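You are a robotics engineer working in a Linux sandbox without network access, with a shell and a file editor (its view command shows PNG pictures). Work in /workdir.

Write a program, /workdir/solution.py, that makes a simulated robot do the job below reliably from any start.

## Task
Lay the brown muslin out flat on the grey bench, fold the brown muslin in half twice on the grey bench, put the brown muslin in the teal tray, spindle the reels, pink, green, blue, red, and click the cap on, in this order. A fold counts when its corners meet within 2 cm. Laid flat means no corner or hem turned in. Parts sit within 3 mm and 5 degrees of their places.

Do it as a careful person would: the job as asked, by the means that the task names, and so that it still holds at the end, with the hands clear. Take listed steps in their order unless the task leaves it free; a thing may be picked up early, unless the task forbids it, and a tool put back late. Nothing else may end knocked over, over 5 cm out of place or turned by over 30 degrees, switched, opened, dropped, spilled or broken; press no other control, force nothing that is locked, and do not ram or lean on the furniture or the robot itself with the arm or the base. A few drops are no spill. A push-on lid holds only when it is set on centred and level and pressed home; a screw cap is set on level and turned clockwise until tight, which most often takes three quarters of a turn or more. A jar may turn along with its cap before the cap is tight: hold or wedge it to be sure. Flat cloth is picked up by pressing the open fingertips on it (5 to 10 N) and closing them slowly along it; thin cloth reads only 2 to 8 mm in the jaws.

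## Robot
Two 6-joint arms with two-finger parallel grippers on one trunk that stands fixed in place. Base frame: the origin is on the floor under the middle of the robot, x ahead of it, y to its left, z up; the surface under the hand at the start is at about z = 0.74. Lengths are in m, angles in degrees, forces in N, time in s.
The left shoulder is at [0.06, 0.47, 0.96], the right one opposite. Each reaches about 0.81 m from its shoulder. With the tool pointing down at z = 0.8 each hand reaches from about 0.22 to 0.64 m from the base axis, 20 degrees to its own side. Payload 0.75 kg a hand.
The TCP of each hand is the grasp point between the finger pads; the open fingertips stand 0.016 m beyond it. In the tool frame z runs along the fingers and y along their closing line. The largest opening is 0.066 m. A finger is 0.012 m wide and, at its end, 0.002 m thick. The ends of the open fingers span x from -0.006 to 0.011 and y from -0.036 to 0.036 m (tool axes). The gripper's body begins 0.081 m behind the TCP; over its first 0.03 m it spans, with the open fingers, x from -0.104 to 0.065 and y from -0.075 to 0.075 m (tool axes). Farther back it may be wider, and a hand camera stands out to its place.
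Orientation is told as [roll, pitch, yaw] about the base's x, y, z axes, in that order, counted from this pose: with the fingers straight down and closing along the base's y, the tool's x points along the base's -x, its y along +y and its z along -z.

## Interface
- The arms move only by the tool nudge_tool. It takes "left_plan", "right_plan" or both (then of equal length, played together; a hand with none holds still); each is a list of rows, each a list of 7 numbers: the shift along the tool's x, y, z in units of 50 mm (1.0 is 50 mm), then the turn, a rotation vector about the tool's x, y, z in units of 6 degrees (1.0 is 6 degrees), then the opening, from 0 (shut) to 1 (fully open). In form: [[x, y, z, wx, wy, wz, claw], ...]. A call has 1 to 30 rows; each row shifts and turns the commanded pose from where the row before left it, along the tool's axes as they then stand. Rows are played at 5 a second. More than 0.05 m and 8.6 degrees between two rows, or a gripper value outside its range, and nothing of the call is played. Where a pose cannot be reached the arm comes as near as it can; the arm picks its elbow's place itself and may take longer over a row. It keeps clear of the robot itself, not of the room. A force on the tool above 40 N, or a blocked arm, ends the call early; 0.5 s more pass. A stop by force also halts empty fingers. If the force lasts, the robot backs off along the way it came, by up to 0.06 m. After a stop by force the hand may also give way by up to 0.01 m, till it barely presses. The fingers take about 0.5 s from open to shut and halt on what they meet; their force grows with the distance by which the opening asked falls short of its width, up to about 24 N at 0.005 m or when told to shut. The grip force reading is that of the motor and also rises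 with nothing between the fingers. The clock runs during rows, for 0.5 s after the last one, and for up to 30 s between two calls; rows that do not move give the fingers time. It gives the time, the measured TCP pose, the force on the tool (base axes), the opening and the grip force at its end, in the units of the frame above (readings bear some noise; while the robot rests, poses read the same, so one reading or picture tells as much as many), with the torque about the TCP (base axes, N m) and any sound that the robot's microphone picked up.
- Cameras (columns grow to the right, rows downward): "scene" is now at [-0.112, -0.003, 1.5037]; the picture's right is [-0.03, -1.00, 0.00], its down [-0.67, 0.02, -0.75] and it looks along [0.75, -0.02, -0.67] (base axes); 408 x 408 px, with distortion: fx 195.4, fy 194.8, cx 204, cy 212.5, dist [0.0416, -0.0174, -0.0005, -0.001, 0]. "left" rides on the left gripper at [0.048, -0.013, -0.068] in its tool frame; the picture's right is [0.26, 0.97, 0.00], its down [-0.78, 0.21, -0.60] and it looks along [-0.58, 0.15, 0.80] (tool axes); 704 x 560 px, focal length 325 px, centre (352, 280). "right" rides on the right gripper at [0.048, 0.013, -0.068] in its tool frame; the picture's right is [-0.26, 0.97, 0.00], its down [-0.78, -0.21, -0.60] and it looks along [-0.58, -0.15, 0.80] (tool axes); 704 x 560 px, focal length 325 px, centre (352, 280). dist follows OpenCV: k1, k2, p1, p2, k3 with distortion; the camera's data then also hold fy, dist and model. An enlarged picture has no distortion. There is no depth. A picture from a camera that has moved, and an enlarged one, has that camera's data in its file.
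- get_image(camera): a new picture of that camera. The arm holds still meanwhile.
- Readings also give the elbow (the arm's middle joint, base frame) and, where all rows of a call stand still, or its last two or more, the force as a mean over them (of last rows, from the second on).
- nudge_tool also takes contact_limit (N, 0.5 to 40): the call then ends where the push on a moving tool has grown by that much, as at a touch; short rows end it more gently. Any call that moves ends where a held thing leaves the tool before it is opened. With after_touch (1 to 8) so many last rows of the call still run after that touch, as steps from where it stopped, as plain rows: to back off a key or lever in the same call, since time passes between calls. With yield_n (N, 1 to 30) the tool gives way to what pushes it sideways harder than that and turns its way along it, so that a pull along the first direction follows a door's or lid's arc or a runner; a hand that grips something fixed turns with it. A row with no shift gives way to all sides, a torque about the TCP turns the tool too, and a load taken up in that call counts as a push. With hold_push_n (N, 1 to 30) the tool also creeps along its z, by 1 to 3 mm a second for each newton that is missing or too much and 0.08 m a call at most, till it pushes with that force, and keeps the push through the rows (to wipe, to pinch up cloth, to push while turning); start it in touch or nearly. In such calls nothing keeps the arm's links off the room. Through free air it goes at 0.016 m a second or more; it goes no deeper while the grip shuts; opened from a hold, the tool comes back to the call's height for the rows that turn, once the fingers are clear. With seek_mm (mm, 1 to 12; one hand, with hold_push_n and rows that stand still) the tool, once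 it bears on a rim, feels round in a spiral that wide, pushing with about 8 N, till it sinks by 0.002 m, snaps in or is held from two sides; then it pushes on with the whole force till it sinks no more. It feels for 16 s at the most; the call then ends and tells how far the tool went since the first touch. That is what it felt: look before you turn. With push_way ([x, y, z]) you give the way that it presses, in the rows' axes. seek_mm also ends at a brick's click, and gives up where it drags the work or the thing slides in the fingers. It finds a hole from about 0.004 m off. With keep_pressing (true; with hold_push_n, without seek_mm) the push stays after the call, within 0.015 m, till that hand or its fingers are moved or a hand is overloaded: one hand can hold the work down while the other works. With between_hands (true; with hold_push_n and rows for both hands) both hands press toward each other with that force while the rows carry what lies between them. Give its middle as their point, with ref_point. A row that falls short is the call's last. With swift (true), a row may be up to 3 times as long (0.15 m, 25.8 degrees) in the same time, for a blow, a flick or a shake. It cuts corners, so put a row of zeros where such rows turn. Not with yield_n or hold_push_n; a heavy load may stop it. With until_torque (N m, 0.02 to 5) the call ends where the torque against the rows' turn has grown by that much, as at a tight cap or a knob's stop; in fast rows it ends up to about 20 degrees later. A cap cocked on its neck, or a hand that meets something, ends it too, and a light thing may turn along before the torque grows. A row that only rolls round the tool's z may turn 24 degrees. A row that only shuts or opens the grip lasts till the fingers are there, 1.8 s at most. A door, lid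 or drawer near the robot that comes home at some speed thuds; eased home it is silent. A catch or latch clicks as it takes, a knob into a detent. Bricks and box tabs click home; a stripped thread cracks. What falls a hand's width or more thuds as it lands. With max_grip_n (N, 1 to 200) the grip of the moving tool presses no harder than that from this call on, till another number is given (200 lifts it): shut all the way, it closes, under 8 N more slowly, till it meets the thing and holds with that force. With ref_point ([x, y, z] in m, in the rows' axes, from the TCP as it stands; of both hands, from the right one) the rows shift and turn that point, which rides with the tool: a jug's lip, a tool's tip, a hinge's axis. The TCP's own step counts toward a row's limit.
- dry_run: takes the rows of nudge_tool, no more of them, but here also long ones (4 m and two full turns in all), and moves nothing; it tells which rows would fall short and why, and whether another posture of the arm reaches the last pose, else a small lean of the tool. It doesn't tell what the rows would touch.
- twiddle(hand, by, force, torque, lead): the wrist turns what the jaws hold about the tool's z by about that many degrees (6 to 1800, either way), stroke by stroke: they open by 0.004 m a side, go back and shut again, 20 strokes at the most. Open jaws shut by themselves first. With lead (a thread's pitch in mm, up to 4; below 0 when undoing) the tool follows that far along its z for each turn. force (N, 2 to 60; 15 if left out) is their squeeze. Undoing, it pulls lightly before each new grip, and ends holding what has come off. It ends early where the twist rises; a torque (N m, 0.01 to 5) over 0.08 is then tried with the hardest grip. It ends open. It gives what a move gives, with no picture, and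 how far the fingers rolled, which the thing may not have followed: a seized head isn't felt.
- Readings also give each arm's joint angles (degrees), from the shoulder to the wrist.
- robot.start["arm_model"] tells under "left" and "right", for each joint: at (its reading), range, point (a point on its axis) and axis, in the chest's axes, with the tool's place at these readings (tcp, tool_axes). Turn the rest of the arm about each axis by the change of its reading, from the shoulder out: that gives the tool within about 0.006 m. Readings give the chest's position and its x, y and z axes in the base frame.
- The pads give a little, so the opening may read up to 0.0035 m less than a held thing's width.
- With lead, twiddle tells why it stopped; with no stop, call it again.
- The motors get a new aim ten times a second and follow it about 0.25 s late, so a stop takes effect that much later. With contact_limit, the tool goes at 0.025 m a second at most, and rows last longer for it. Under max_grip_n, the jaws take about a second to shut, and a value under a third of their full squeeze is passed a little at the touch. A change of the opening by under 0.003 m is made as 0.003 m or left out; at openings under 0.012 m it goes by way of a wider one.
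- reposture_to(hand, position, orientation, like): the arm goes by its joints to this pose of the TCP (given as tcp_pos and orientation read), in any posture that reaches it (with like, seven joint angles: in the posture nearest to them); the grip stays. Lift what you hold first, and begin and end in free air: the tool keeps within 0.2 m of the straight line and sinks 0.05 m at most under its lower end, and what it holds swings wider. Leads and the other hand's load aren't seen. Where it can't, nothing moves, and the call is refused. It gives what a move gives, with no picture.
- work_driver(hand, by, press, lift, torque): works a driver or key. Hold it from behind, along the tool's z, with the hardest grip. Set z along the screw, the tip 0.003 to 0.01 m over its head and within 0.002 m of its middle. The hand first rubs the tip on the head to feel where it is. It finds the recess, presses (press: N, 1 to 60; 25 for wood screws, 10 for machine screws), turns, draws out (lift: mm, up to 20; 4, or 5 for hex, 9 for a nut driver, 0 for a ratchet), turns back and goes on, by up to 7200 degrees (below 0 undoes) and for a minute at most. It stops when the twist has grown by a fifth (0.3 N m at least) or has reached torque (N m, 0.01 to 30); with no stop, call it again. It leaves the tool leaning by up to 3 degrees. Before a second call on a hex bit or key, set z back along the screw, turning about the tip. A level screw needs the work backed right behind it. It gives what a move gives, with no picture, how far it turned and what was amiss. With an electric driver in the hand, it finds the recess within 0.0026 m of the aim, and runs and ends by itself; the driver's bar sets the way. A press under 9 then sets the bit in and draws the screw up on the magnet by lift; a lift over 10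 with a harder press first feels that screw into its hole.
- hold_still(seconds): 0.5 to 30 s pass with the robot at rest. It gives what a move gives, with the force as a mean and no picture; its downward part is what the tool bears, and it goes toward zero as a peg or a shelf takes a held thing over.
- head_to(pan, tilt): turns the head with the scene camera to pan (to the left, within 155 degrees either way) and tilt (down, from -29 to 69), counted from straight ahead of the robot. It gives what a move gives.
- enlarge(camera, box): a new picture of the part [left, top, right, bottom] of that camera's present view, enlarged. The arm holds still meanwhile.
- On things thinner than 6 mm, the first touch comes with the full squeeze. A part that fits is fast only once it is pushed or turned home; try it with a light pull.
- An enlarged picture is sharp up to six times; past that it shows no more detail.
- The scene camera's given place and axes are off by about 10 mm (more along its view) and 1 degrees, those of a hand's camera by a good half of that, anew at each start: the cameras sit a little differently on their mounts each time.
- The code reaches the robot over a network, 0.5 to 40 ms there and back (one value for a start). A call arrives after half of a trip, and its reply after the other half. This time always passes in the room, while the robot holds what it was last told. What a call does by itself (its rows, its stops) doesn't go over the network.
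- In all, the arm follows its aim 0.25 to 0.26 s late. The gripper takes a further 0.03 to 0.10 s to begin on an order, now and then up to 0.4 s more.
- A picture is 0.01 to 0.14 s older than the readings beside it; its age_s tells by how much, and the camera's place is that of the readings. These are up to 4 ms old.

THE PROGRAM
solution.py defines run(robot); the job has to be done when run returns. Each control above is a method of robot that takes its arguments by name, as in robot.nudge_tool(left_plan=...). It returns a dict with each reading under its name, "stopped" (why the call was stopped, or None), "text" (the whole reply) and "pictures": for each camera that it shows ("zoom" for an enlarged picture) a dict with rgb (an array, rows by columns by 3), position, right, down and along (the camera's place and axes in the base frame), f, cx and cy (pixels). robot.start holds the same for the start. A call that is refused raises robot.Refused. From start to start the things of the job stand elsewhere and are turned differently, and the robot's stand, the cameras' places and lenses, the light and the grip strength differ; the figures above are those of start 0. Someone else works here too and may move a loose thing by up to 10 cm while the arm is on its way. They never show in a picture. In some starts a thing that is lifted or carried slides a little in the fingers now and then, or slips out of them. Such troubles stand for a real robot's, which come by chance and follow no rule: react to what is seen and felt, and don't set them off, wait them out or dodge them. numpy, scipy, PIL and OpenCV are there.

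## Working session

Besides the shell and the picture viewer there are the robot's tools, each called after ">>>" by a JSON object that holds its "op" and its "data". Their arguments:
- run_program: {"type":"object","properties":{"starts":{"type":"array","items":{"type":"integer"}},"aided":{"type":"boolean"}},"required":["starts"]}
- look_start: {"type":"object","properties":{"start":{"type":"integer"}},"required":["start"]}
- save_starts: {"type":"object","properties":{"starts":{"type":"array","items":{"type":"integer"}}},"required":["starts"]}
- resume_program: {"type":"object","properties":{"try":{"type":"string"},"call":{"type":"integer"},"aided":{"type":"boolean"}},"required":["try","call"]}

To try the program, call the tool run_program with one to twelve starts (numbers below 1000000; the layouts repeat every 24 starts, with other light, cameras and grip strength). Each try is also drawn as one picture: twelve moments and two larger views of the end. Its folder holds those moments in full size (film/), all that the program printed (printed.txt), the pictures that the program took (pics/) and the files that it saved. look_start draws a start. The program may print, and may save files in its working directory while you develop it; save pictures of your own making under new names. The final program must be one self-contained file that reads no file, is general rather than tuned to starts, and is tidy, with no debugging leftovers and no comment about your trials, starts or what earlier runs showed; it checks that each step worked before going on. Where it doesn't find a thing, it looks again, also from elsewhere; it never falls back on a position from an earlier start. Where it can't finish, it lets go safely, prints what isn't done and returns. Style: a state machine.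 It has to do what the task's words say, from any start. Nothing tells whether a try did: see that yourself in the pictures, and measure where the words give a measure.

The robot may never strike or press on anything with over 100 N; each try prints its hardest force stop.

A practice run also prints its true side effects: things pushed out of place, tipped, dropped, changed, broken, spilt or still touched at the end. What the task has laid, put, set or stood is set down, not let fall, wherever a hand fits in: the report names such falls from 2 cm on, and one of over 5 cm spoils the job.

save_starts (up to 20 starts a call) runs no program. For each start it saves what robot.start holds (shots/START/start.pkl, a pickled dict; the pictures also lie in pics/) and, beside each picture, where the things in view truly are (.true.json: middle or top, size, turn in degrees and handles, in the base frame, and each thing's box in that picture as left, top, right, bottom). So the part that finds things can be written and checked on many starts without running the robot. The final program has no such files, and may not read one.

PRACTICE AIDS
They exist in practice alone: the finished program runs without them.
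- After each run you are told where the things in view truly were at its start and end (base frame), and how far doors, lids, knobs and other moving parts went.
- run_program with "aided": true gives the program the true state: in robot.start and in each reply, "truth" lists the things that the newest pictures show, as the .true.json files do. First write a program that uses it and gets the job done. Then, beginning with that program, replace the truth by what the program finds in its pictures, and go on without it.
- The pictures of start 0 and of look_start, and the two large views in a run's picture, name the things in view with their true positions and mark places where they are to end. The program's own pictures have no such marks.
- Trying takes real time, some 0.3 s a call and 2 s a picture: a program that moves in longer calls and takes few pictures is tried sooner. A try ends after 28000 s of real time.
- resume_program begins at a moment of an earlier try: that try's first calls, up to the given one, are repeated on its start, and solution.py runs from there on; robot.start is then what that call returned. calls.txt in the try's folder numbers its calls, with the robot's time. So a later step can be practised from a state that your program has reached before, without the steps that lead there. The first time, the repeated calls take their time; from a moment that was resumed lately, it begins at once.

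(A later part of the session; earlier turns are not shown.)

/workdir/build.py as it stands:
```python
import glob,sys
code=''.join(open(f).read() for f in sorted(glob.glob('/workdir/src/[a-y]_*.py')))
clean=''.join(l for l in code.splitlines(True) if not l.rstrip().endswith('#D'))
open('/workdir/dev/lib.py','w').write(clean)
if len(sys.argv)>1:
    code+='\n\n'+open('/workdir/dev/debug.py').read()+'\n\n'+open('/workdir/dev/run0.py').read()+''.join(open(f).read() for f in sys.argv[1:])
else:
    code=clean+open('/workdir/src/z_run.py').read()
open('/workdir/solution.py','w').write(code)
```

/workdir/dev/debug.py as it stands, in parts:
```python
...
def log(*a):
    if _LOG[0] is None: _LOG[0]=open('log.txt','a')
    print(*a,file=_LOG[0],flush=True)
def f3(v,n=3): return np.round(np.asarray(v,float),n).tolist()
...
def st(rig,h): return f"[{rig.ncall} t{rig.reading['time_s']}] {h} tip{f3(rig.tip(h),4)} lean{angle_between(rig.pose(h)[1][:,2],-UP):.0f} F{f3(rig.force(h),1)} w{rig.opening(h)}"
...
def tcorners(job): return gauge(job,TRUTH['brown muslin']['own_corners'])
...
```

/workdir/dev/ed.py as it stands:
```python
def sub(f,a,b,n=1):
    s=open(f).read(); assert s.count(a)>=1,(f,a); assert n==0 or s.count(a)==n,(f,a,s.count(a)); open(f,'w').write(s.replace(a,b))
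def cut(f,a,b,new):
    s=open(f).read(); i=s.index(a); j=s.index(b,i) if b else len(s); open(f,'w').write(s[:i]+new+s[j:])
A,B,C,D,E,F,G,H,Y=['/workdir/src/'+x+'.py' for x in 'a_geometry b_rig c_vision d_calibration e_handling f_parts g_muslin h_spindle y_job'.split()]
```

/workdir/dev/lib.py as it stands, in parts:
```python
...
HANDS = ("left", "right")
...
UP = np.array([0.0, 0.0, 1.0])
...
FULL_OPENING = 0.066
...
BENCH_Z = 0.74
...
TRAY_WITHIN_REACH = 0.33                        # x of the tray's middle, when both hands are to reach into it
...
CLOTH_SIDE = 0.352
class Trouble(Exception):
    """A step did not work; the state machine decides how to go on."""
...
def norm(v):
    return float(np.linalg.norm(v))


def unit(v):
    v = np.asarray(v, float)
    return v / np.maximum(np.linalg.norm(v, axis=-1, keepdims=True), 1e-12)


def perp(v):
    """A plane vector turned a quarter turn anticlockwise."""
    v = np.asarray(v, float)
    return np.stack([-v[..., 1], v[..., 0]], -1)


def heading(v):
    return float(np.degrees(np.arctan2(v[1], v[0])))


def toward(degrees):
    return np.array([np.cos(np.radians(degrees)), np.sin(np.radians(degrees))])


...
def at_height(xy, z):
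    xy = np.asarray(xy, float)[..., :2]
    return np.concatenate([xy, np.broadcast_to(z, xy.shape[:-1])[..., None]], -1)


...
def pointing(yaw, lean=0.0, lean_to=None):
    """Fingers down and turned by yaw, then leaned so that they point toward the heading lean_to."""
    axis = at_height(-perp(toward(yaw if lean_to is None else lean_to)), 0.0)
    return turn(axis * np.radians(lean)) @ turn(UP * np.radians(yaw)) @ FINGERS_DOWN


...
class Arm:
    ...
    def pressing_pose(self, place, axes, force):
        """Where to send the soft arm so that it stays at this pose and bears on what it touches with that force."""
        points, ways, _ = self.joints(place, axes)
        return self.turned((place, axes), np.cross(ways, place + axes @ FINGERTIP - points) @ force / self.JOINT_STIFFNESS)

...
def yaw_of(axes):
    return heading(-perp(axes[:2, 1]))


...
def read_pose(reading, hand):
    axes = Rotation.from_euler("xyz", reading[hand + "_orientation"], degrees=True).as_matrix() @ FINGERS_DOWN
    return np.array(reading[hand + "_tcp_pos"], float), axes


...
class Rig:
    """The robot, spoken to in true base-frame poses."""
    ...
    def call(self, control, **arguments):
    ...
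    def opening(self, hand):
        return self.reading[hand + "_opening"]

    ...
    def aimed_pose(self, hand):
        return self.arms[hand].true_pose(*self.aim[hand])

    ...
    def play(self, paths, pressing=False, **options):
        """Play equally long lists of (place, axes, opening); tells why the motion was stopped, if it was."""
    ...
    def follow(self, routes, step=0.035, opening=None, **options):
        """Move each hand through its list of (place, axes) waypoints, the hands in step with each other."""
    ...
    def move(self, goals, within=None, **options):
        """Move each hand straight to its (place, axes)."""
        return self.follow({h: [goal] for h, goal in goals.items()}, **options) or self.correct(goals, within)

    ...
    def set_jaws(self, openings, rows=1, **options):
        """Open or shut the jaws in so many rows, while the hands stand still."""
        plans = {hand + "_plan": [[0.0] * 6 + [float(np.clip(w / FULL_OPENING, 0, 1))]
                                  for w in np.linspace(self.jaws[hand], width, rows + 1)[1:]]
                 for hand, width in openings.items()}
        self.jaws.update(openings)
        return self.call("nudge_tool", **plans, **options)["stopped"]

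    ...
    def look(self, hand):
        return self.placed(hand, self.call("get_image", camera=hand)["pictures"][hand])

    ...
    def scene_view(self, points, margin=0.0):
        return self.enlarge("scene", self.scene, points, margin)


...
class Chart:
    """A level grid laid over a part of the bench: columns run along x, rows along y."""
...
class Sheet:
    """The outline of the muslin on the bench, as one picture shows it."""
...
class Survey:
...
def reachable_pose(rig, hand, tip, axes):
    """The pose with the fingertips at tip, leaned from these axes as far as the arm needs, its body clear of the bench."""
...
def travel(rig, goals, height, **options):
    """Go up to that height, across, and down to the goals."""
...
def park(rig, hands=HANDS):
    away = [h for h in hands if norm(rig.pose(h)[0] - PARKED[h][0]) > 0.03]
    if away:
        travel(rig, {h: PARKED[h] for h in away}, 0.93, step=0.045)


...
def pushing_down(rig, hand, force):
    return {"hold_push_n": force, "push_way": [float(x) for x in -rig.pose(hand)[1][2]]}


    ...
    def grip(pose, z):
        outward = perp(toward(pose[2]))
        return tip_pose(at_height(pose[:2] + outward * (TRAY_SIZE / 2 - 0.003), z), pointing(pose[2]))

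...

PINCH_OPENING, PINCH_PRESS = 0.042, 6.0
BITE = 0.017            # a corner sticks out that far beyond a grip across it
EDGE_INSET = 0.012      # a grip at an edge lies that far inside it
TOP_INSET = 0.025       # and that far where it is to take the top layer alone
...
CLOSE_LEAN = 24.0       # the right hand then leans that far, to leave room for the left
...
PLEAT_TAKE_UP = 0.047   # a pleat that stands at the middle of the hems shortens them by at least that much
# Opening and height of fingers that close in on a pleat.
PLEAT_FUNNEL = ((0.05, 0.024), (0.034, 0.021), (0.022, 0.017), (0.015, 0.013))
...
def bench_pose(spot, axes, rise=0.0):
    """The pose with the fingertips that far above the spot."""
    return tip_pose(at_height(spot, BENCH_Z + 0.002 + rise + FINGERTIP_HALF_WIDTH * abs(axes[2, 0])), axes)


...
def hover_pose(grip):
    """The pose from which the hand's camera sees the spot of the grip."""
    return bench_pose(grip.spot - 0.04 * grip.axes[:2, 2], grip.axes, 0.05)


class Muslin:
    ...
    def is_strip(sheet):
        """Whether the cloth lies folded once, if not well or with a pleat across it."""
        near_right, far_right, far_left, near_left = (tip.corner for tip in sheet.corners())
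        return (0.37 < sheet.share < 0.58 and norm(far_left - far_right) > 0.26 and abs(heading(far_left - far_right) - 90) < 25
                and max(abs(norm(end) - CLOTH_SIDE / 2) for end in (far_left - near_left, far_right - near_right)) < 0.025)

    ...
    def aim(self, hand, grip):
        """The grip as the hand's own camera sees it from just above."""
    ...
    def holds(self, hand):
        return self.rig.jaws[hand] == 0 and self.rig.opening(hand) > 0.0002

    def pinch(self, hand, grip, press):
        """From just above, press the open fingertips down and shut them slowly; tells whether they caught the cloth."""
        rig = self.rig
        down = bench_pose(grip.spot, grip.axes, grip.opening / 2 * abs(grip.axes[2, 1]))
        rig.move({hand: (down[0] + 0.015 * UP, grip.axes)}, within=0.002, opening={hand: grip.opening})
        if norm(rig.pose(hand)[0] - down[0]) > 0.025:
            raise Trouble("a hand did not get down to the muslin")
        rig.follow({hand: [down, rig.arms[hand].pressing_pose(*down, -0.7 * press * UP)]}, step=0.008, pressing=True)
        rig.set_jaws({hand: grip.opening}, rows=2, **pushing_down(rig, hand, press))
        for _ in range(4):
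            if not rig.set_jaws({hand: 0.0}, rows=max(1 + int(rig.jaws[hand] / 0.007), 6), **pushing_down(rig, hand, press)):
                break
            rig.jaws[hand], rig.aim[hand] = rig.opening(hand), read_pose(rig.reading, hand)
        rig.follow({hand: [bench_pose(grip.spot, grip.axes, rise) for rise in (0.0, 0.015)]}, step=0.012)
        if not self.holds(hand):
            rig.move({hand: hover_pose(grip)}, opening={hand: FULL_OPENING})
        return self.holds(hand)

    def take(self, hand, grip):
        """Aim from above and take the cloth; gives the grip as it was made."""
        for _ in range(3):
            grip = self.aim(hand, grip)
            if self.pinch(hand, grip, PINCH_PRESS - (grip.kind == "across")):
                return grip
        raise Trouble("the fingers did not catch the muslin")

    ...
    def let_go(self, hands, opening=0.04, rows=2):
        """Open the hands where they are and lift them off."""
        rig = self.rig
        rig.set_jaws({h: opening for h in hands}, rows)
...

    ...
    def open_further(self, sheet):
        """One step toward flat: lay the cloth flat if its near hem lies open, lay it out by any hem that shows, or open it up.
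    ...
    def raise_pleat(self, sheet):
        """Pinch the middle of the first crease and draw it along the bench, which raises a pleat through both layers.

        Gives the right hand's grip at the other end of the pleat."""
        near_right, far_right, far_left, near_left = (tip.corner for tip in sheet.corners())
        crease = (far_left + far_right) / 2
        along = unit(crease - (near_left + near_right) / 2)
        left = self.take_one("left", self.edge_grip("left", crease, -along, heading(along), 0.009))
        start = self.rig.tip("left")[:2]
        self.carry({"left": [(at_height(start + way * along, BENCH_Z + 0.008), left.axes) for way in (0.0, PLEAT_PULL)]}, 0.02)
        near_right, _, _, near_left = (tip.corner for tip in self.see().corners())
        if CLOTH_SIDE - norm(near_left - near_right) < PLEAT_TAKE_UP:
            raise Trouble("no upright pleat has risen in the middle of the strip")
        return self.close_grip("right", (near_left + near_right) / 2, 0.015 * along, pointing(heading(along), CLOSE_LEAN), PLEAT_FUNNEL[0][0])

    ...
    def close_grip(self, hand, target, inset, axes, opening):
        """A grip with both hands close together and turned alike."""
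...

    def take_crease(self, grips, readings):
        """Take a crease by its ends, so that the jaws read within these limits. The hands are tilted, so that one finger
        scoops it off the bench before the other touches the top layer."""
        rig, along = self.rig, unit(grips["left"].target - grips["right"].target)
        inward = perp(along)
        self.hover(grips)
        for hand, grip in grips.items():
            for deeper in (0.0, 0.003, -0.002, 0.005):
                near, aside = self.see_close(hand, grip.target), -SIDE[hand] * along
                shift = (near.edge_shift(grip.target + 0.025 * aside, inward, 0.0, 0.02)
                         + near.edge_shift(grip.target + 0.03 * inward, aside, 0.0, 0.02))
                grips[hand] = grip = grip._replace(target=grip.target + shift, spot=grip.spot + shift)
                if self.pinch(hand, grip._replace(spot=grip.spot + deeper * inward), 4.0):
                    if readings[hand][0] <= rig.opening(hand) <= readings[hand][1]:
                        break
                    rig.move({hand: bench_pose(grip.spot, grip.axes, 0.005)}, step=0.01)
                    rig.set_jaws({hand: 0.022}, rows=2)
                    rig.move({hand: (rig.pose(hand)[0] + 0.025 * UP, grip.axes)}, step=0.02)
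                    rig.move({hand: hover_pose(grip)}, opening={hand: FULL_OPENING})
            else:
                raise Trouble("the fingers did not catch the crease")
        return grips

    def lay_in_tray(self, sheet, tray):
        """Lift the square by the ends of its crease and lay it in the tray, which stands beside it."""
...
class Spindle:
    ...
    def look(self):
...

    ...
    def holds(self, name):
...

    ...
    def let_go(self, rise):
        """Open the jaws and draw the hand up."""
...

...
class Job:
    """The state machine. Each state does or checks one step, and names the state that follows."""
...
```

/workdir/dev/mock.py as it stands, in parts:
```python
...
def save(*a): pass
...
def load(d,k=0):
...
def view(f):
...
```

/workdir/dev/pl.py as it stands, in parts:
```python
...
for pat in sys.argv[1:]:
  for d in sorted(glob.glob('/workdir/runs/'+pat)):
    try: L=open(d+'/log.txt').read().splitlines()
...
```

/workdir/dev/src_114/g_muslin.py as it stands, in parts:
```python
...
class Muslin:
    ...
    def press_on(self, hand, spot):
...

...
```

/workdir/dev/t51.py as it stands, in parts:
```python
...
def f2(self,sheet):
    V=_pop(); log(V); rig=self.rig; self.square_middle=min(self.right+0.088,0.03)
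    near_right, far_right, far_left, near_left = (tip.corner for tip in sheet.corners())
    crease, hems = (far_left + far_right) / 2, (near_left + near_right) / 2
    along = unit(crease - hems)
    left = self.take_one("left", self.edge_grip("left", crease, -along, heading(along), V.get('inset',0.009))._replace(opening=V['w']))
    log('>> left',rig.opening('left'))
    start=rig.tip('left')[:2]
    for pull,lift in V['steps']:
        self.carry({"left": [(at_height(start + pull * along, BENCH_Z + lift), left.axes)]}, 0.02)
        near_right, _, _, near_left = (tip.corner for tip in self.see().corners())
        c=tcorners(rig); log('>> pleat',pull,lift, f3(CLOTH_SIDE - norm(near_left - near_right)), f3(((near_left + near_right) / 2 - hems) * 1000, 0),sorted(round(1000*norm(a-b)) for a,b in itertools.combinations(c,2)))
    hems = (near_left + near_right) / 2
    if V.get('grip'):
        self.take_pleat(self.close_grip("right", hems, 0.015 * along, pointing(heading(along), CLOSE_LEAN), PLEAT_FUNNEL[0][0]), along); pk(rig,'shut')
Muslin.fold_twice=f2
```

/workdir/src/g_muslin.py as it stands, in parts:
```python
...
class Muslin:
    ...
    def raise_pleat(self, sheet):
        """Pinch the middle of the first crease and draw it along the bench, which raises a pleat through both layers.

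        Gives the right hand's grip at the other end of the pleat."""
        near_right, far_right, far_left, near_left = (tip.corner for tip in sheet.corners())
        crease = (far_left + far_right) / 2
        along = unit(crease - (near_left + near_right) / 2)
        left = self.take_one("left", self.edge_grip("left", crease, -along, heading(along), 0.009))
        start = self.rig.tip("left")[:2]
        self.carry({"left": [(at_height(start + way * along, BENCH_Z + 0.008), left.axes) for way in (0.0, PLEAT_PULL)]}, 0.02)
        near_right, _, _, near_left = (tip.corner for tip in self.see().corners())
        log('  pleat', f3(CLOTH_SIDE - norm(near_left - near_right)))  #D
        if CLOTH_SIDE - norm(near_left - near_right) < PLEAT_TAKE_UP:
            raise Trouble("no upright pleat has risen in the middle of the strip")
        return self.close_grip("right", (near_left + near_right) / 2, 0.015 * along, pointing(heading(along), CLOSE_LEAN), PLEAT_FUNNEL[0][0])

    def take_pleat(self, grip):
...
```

```bash
cd /workdir && cp -r src /tmp/src_171 && python - <<'EOF'
exec(open('/workdir/dev/ed.py').read())
cut(G,"    def pinch(self, hand, grip, press):","    def take(self, hand, grip):",'''    def press_on(self, hand, grip, press):
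        """From just above, press the open fingertips down."""
        rig = self.rig
        down = bench_pose(grip.spot, grip.axes, grip.opening / 2 * abs(grip.axes[2, 1]))
        rig.move({hand: (down[0] + 0.015 * UP, grip.axes)}, within=0.002, opening={hand: grip.opening})
        if norm(rig.pose(hand)[0] - down[0]) > 0.025:
            raise Trouble("a hand did not get down to the muslin")
        rig.follow({hand: [down, rig.arms[hand].pressing_pose(*down, -0.7 * press * UP)]}, step=0.008, pressing=True)
        rig.set_jaws({hand: grip.opening}, rows=2, **pushing_down(rig, hand, press))
        log('  pressed', grip.kind, f3(grip.spot), 'yaw', round(yaw_of(grip.axes)), st(rig, hand))  #D

    def has_caught(self, hand, grip):
        """Lift the shut fingers off the bench; if they are empty, they go back up and open."""
        rig = self.rig
        rig.follow({hand: [bench_pose(grip.spot, grip.axes, rise) for rise in (0.0, 0.015)]}, step=0.012, opening={hand: 0.0})
        log('  shut', st(rig, hand)); save(f'g{rig.ncall:03d}', rig.look(hand))  #D
        if not self.holds(hand):
            rig.move({hand: hover_pose(grip)}, opening={hand: FULL_OPENING})
        return self.holds(hand)

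    def pinch(self, hand, grip, press):
        """Shut the pressed fingertips slowly; tells whether they caught the cloth."""
        rig = self.rig
        self.press_on(hand, grip, press)
        for _ in range(4):
            if not rig.set_jaws({hand: 0.0}, rows=max(1 + int(rig.jaws[hand] / 0.007), 6), **pushing_down(rig, hand, press)):
                break
            rig.jaws[hand], rig.aim[hand] = rig.opening(hand), read_pose(rig.reading, hand)
        return self.has_caught(hand, grip)

    def scoop(self, hand, grip, inward):
        """Like pinch, for a tilted hand at a crease. It sinks as it shuts, so that its lower finger stays on the bench."""
        rig = self.rig
        self.press_on(hand, grip, SCOOP_PRESS)
        place, way = rig.aimed_pose(hand)[0], np.r_[SCOOP_ADVANCE * inward, -grip.opening / 2 * abs(grip.axes[2, 1])]
        rig.play({hand: [(place + t * way, grip.axes, (1 - t) * grip.opening) for t in np.minimum(np.arange(1, 9) / 7, 1.0)]},
                 pressing=True, **pushing_down(rig, hand, SCOOP_PRESS))
        return self.has_caught(hand, grip._replace(spot=grip.spot + way[:2]))

''')
sub(G,"PINCH_OPENING, PINCH_PRESS = 0.042, 6.0\n","PINCH_OPENING, PINCH_PRESS = 0.042, 6.0\nSCOOP_ADVANCE, SCOOP_PRESS = 0.004, 4.0\n")
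sub(G,"if self.pinch(hand, grip._replace(spot=grip.spot + deeper * inward), 4.0):","if self.scoop(hand, grip._replace(spot=grip.spot + deeper * inward), inward):")
sub(G,"""        along = unit(crease - (near_left + near_right) / 2)
""","""        hems = (near_left + near_right) / 2
        along = unit(crease - hems)
""")
sub(G,"""        log('  pleat', f3(CLOTH_SIDE - norm(near_left - near_right)))  #D
        if CLOTH_SIDE - norm(near_left - near_right) < PLEAT_TAKE_UP:
            raise Trouble("no upright pleat has risen in the middle of the strip")
        return self.close_grip("right", (near_left + near_right) / 2, 0.015 * along, pointing(heading(along), CLOSE_LEAN), PLEAT_FUNNEL[0][0])
""","""        middle = (near_left + near_right) / 2
        log('  pleat', f3(CLOTH_SIDE - norm(near_left - near_right)), f3((middle - hems) @ perp(along)))  #D
        if CLOTH_SIDE - norm(near_left - near_right) < PLEAT_TAKE_UP or abs((middle - hems) @ perp(along)) > PLEAT_OFF_MIDDLE:
            raise Trouble("no upright pleat has risen in the middle of the strip")
        return self.close_grip("right", middle, 0.015 * along, pointing(heading(along), CLOSE_LEAN), PLEAT_FUNNEL[0][0])
""")
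sub(G,"# Opening and height of fingers that close in on a pleat.","PLEAT_OFF_MIDDLE = 0.009        # and shifts their middle by no more than that\n# Opening and height of fingers that close in on a pleat.")
EOF
cat > dev/t64.py <<'EOF'
def STOP(job,t): return t>1200
def corner_looks(job,tag,hand,yaw):
    rig=job.rig; m=job.muslin; rig.call('get_image',camera='scene'); c=tcorners(rig); p=c[:,:2].mean(0)
    log('  >>',tag,'spread',round(1000*max(norm(a-b) for a in c for b in c)))
    if max(norm(a-b) for a in c for b in c)>0.06: return
    save(f'z{rig.ncall:03d}{tag}',rig.scene_view(at_height(p+np.array([[-.03,-.03],[.08,.08]]),BENCH_Z)))
    try:
        pose=reachable_pose(rig,hand,at_height(p-0.03*toward(yaw),BENCH_Z+0.06),pointing(yaw))
        travel(rig,{hand:pose},0.88,opening={hand:FULL_OPENING},step=0.045); save(f'c{rig.ncall:03d}{tag}',rig.look(hand))
    except Trouble as t: log('  look',t)
    park(rig)
_ft=Job.fold_twice; _st=Job.stow
def fold_twice(self):
    s=_ft(self); corner_looks(self,'bench','right',60); return s
def stow(self):
    s=_st(self); corner_looks(self,'tray','left',20); return s
Job.fold_twice=fold_twice; Job.stow=stow
EOF
python build.py dev/t64.py && python dev/names.py; cat dev/mock.py | head -60
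```

```text
UNUSED _copy
UNUSED persistent_id
UNUSED persistent_load
UNUSED reducer_override
# kinematic stand-in for smoke tests: python dev/mock.py after a debug build
import os,sys,glob
os.makedirs('/tmp/mock_start0',exist_ok=True); os.chdir('/tmp/mock_start0')
exec(open('/workdir/solution.py').read())
_LOG[0]=sys.stdout
def save(*a): pass
def checkpoint(*a): pass
def snap(*a): pass
def peek(*a): pass
class Fake:
    class Refused(Exception): pass
    def __init__(s,reading): s.r=dict(reading); s.width={'left':0.002,'right':0.002}
    def nudge_tool(s,left_plan=None,right_plan=None,**k):
        for h,plan in (('left',left_plan),('right',right_plan)):
            if plan is None: continue
            p,a=read_pose(s.r,h)
            for row in plan:
                row=np.array(row); assert norm(row[:3])<=1.0001 and norm(row[3:6])*6<=8.6 and 0<=row[6]<=1,row
                p=p+a@row[:3]*0.05; a=a@turn(np.radians(row[3:6]*6)); s.r['time_s']=round(s.r['time_s']+0.2,1)
            s.r[h+'_tcp_pos']=p; s.r[h+'_orientation']=Rotation.from_matrix(a@FINGERS_DOWN.T).as_euler('xyz',degrees=True); s.r[h+'_opening']=max(row[6]*0.066,s.width[h])
        s.r['stopped']=None; s.r['text']=''; return dict(s.r)
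def load(d,k=0):
    job=Job.__new__(Job); state,T=_U(open(sorted(glob.glob(d+'/ck_*.pkl'))[k],'rb')).load(); job.__dict__.update(state); job.rig.robot=Fake(job.rig.reading); JOB[0]=job; return job
def view(f):
    D,T=pickle.load(open(f,'rb')); v=View.__new__(View); v.__dict__=D; return v
```

```bash
cd /workdir && export OMP_NUM_THREADS=1 && cat > /tmp/sm.py <<'EOF'
exec(open('/workdir/dev/mock.py').read())
import types
def sheet_of(m,f):
    v=view(f); return Sheet(v,Chart((m.front - 0.002, -0.45), (0.95, m.right + 0.75), 0.0015),np.array([m.front+0.1,0.05]),0.004)
class Near:
    def edge_shift(s,*a): return np.zeros(2)
    def tips(s,*a): return []
    def pinch_spot(s,spot,*a): return spot
Rig.look=lambda s,h:None
def fresh(w=0.003):
    job=load('/workdir/runs/171_start12',-1); m=job.muslin; m.see_close=lambda *a,**k:Near(); m.rig.robot.width={'left':w,'right':w}
    m.rig.jaws={h:0.03 for h in HANDS}; return job,m
R='/workdir/runs/'
for name,f,nxt in (('pleat strip','171_start12/s355','171_start12/s342'),('square','170_start12/s380','171_start12/s342'),('bad square','171_start12/s379','171_start12/s342')):
    job,m=fresh(); sh=sheet_of(m,R+f+'.pkl'); m.see=lambda:sheet_of(m,R+nxt+'.pkl'); m.moves=[]
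    print('==',name,m.is_strip(sh),round(sh.share,2))
    try: m.open_further(sh)
    except Trouble as t: print('TROUBLE',t); job.state='spread'; job.let_go()
    print(m.moves,m.rig.reading['time_s'])
job,m=fresh(); sh=sheet_of(m,R+'170_start12/s380.pkl'); print('== stow'); m.lay_in_tray(sh,np.array([TRAY_WITHIN_REACH,0.26,0.]))
for nxt in ('170_start12/s355','171_start12/s355'):
    job,m=fresh(); sh=sheet_of(m,R+'170_start12/s342.pkl'); m.see=lambda:sheet_of(m,R+nxt+'.pkl'); print('== fold2')
    try: m.fold_twice(sh)
    except Trouble as t: print('TROUBLE',t); job.state='fold_twice'; job.let_go(); print(st(m.rig,'left'))
EOF
python /tmp/sm.py 2>&1 | cut -c1-170
```

```text
== pleat strip True 0.46
  pressed edge [0.373, 0.223] yaw -86 [460 t708.6] left tip[0.3665, 0.2275, 0.7303] lean1 F[2.0, 0.8, -3.1] w0.042
  shut [462 t710.6] left tip[0.3771, 0.2193, 0.7619] lean1 F[2.0, 0.8, -3.1] w0.003
  pressed edge [0.393, -0.034] yaw 94 [469 t712.6] right tip[0.3873, -0.0411, 0.7225] lean2 F[3.2, 0.6, -0.4] w0.042
  shut [471 t714.8] right tip[0.397, -0.0306, 0.7659] lean1 F[3.2, 0.6, -0.4] w0.003
  lay fine 0.3
  press [478 t734.8] left tip[0.421, 0.2645, 0.7347] lean1 F[2.0, 0.8, -3.1] w0.008
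  press [482 t739.6] right tip[0.381, -0.0148, 0.7198] lean18 F[3.2, 0.6, -0.4] w0.008
  drawn [483 t745.2] left tip[0.5671, 0.2845, 0.7301] lean1 F[2.0, 0.8, -3.1] w0.008 [483 t745.2] right tip[0.5339, -0.0349, 0.713] lean18 F[3.2, 0.6, -0.4] w0.008
['unfold'] 752.8
== square False 0.25
   folded 2 [1.0, -8.0, -4.0, -8.0] 1.0
  pressed on [0.312, -0.048] yaw -94 [460 t704.4] left tip[0.3071, -0.0396, 0.7204] lean2 F[2.0, 0.8, -3.1] w0.042
  shut [462 t706.6] left tip[0.3131, -0.0523, 0.7659] lean1 F[2.0, 0.8, -3.1] w0.003
  trail 0.511 1.9
  pressed on [0.377, -0.055] yaw -72 [473 t722.8] right tip[0.3733, -0.0631, 0.7257] lean2 F[3.2, 0.6, -0.4] w0.042
  shut [475 t724.8] right tip[0.3809, -0.0506, 0.7667] lean1 F[3.2, 0.6, -0.4] w0.003
   stretch 0.395 0.018 -0.2
   stretch 0.413 0.018 -0.2
   stretch 0.432 0.019 -0.2
  pressed edge [0.342, 0.268] yaw -90 [492 t752.8] left tip[0.3337, 0.2747, 0.7311] lean2 F[2.0, 0.8, -3.1] w0.042
  shut [494 t754.8] left tip[0.3432, 0.2677, 0.7587] lean0 F[2.0, 0.8, -3.1] w0.003
  lay rough 0.329
['open'] 783.2
== bad square False 0.29
   folded 2 [-62.0, -4.0, -14.0, 70.0] 1.15
  pressed on [0.261, 0.131] yaw -81 [460 t704.0] left tip[0.2573, 0.137, 0.7311] lean1 F[2.0, 0.8, -3.1] w0.042
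  shut [462 t706.0] left tip[0.2635, 0.1255, 0.7623] lean1 F[2.0, 0.8, -3.1] w0.003
  trail 0.511 1.9
  pressed on [0.377, -0.055] yaw -72 [473 t721.8] right tip[0.3733, -0.0631, 0.7257] lean2 F[3.2, 0.6, -0.4] w0.042
  shut [475 t723.8] right tip[0.3809, -0.0506, 0.7667] lean1 F[3.2, 0.6, -0.4] w0.003
   stretch 0.398 0.019 -0.2
   stretch 0.416 0.019 -0.2
   stretch 0.435 0.019 -0.2
  pressed edge [0.342, 0.268] yaw -90 [492 t751.6] left tip[0.3349, 0.2722, 0.7331] lean1 F[2.0, 0.8, -3.1] w0.042
  shut [494 t753.6] left tip[0.3442, 0.2653, 0.7608] lean1 F[2.0, 0.8, -3.1] w0.003
  lay rough 0.327
['open'] 782.0
== stow
  pressed edge [0.402, 0.1] yaw 103 [460 t709.0] left tip[0.3984, 0.1047, 0.7304] lean11 F[2.0, 0.8, -3.1] w0.03
  shut [462 t711.2] left tip[0.4002, 0.0936, 0.7649] lean9 F[2.0, 0.8, -3.1] w0.003
  pressed edge [0.426, -0.029] yaw 105 [468 t713.8] right tip[0.4215, -0.0405, 0.7246] lean38 F[3.2, 0.6, -0.4] w0.034
  shut [470 t716.2] right tip[0.4209, -0.0311, 0.7604] lean39 F[3.2, 0.6, -0.4] w0.003
  lifted w 0.003 0.003 [-0.022, 0.12, 0.003]
   HANDS 0.017
== fold2
  pressed edge [0.447, 0.106] yaw 1 [460 t703.2] left tip[0.4408, 0.1119, 0.7241] lean2 F[2.0, 0.8, -3.1] w0.042
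  shut [462 t705.2] left tip[0.4499, 0.1008, 0.7659] lean1 F[2.0, 0.8, -3.1] w0.003
  pleat 0.081 0.0
  pleat shut [474 t713.0] right tip[0.3259, 0.1056, 0.748] lean27 F[3.2, 0.6, -0.4] w0.003
  lifted w 0.003 0.003 [0.151, -0.007, 0.002]
== fold2
  pressed edge [0.447, 0.106] yaw 1 [460 t703.2] left tip[0.4408, 0.1119, 0.7241] lean2 F[2.0, 0.8, -3.1] w0.042
  shut [462 t705.2] left tip[0.4499, 0.1008, 0.7659] lean1 F[2.0, 0.8, -3.1] w0.003
  pleat 0.057 -0.014
TROUBLE no upright pleat has risen in the middle of the strip
[467 t710.8] left tip[0.3032, 0.4996, 1.0237] lean1 F[2.0, 0.8, -3.1] w0.054
```

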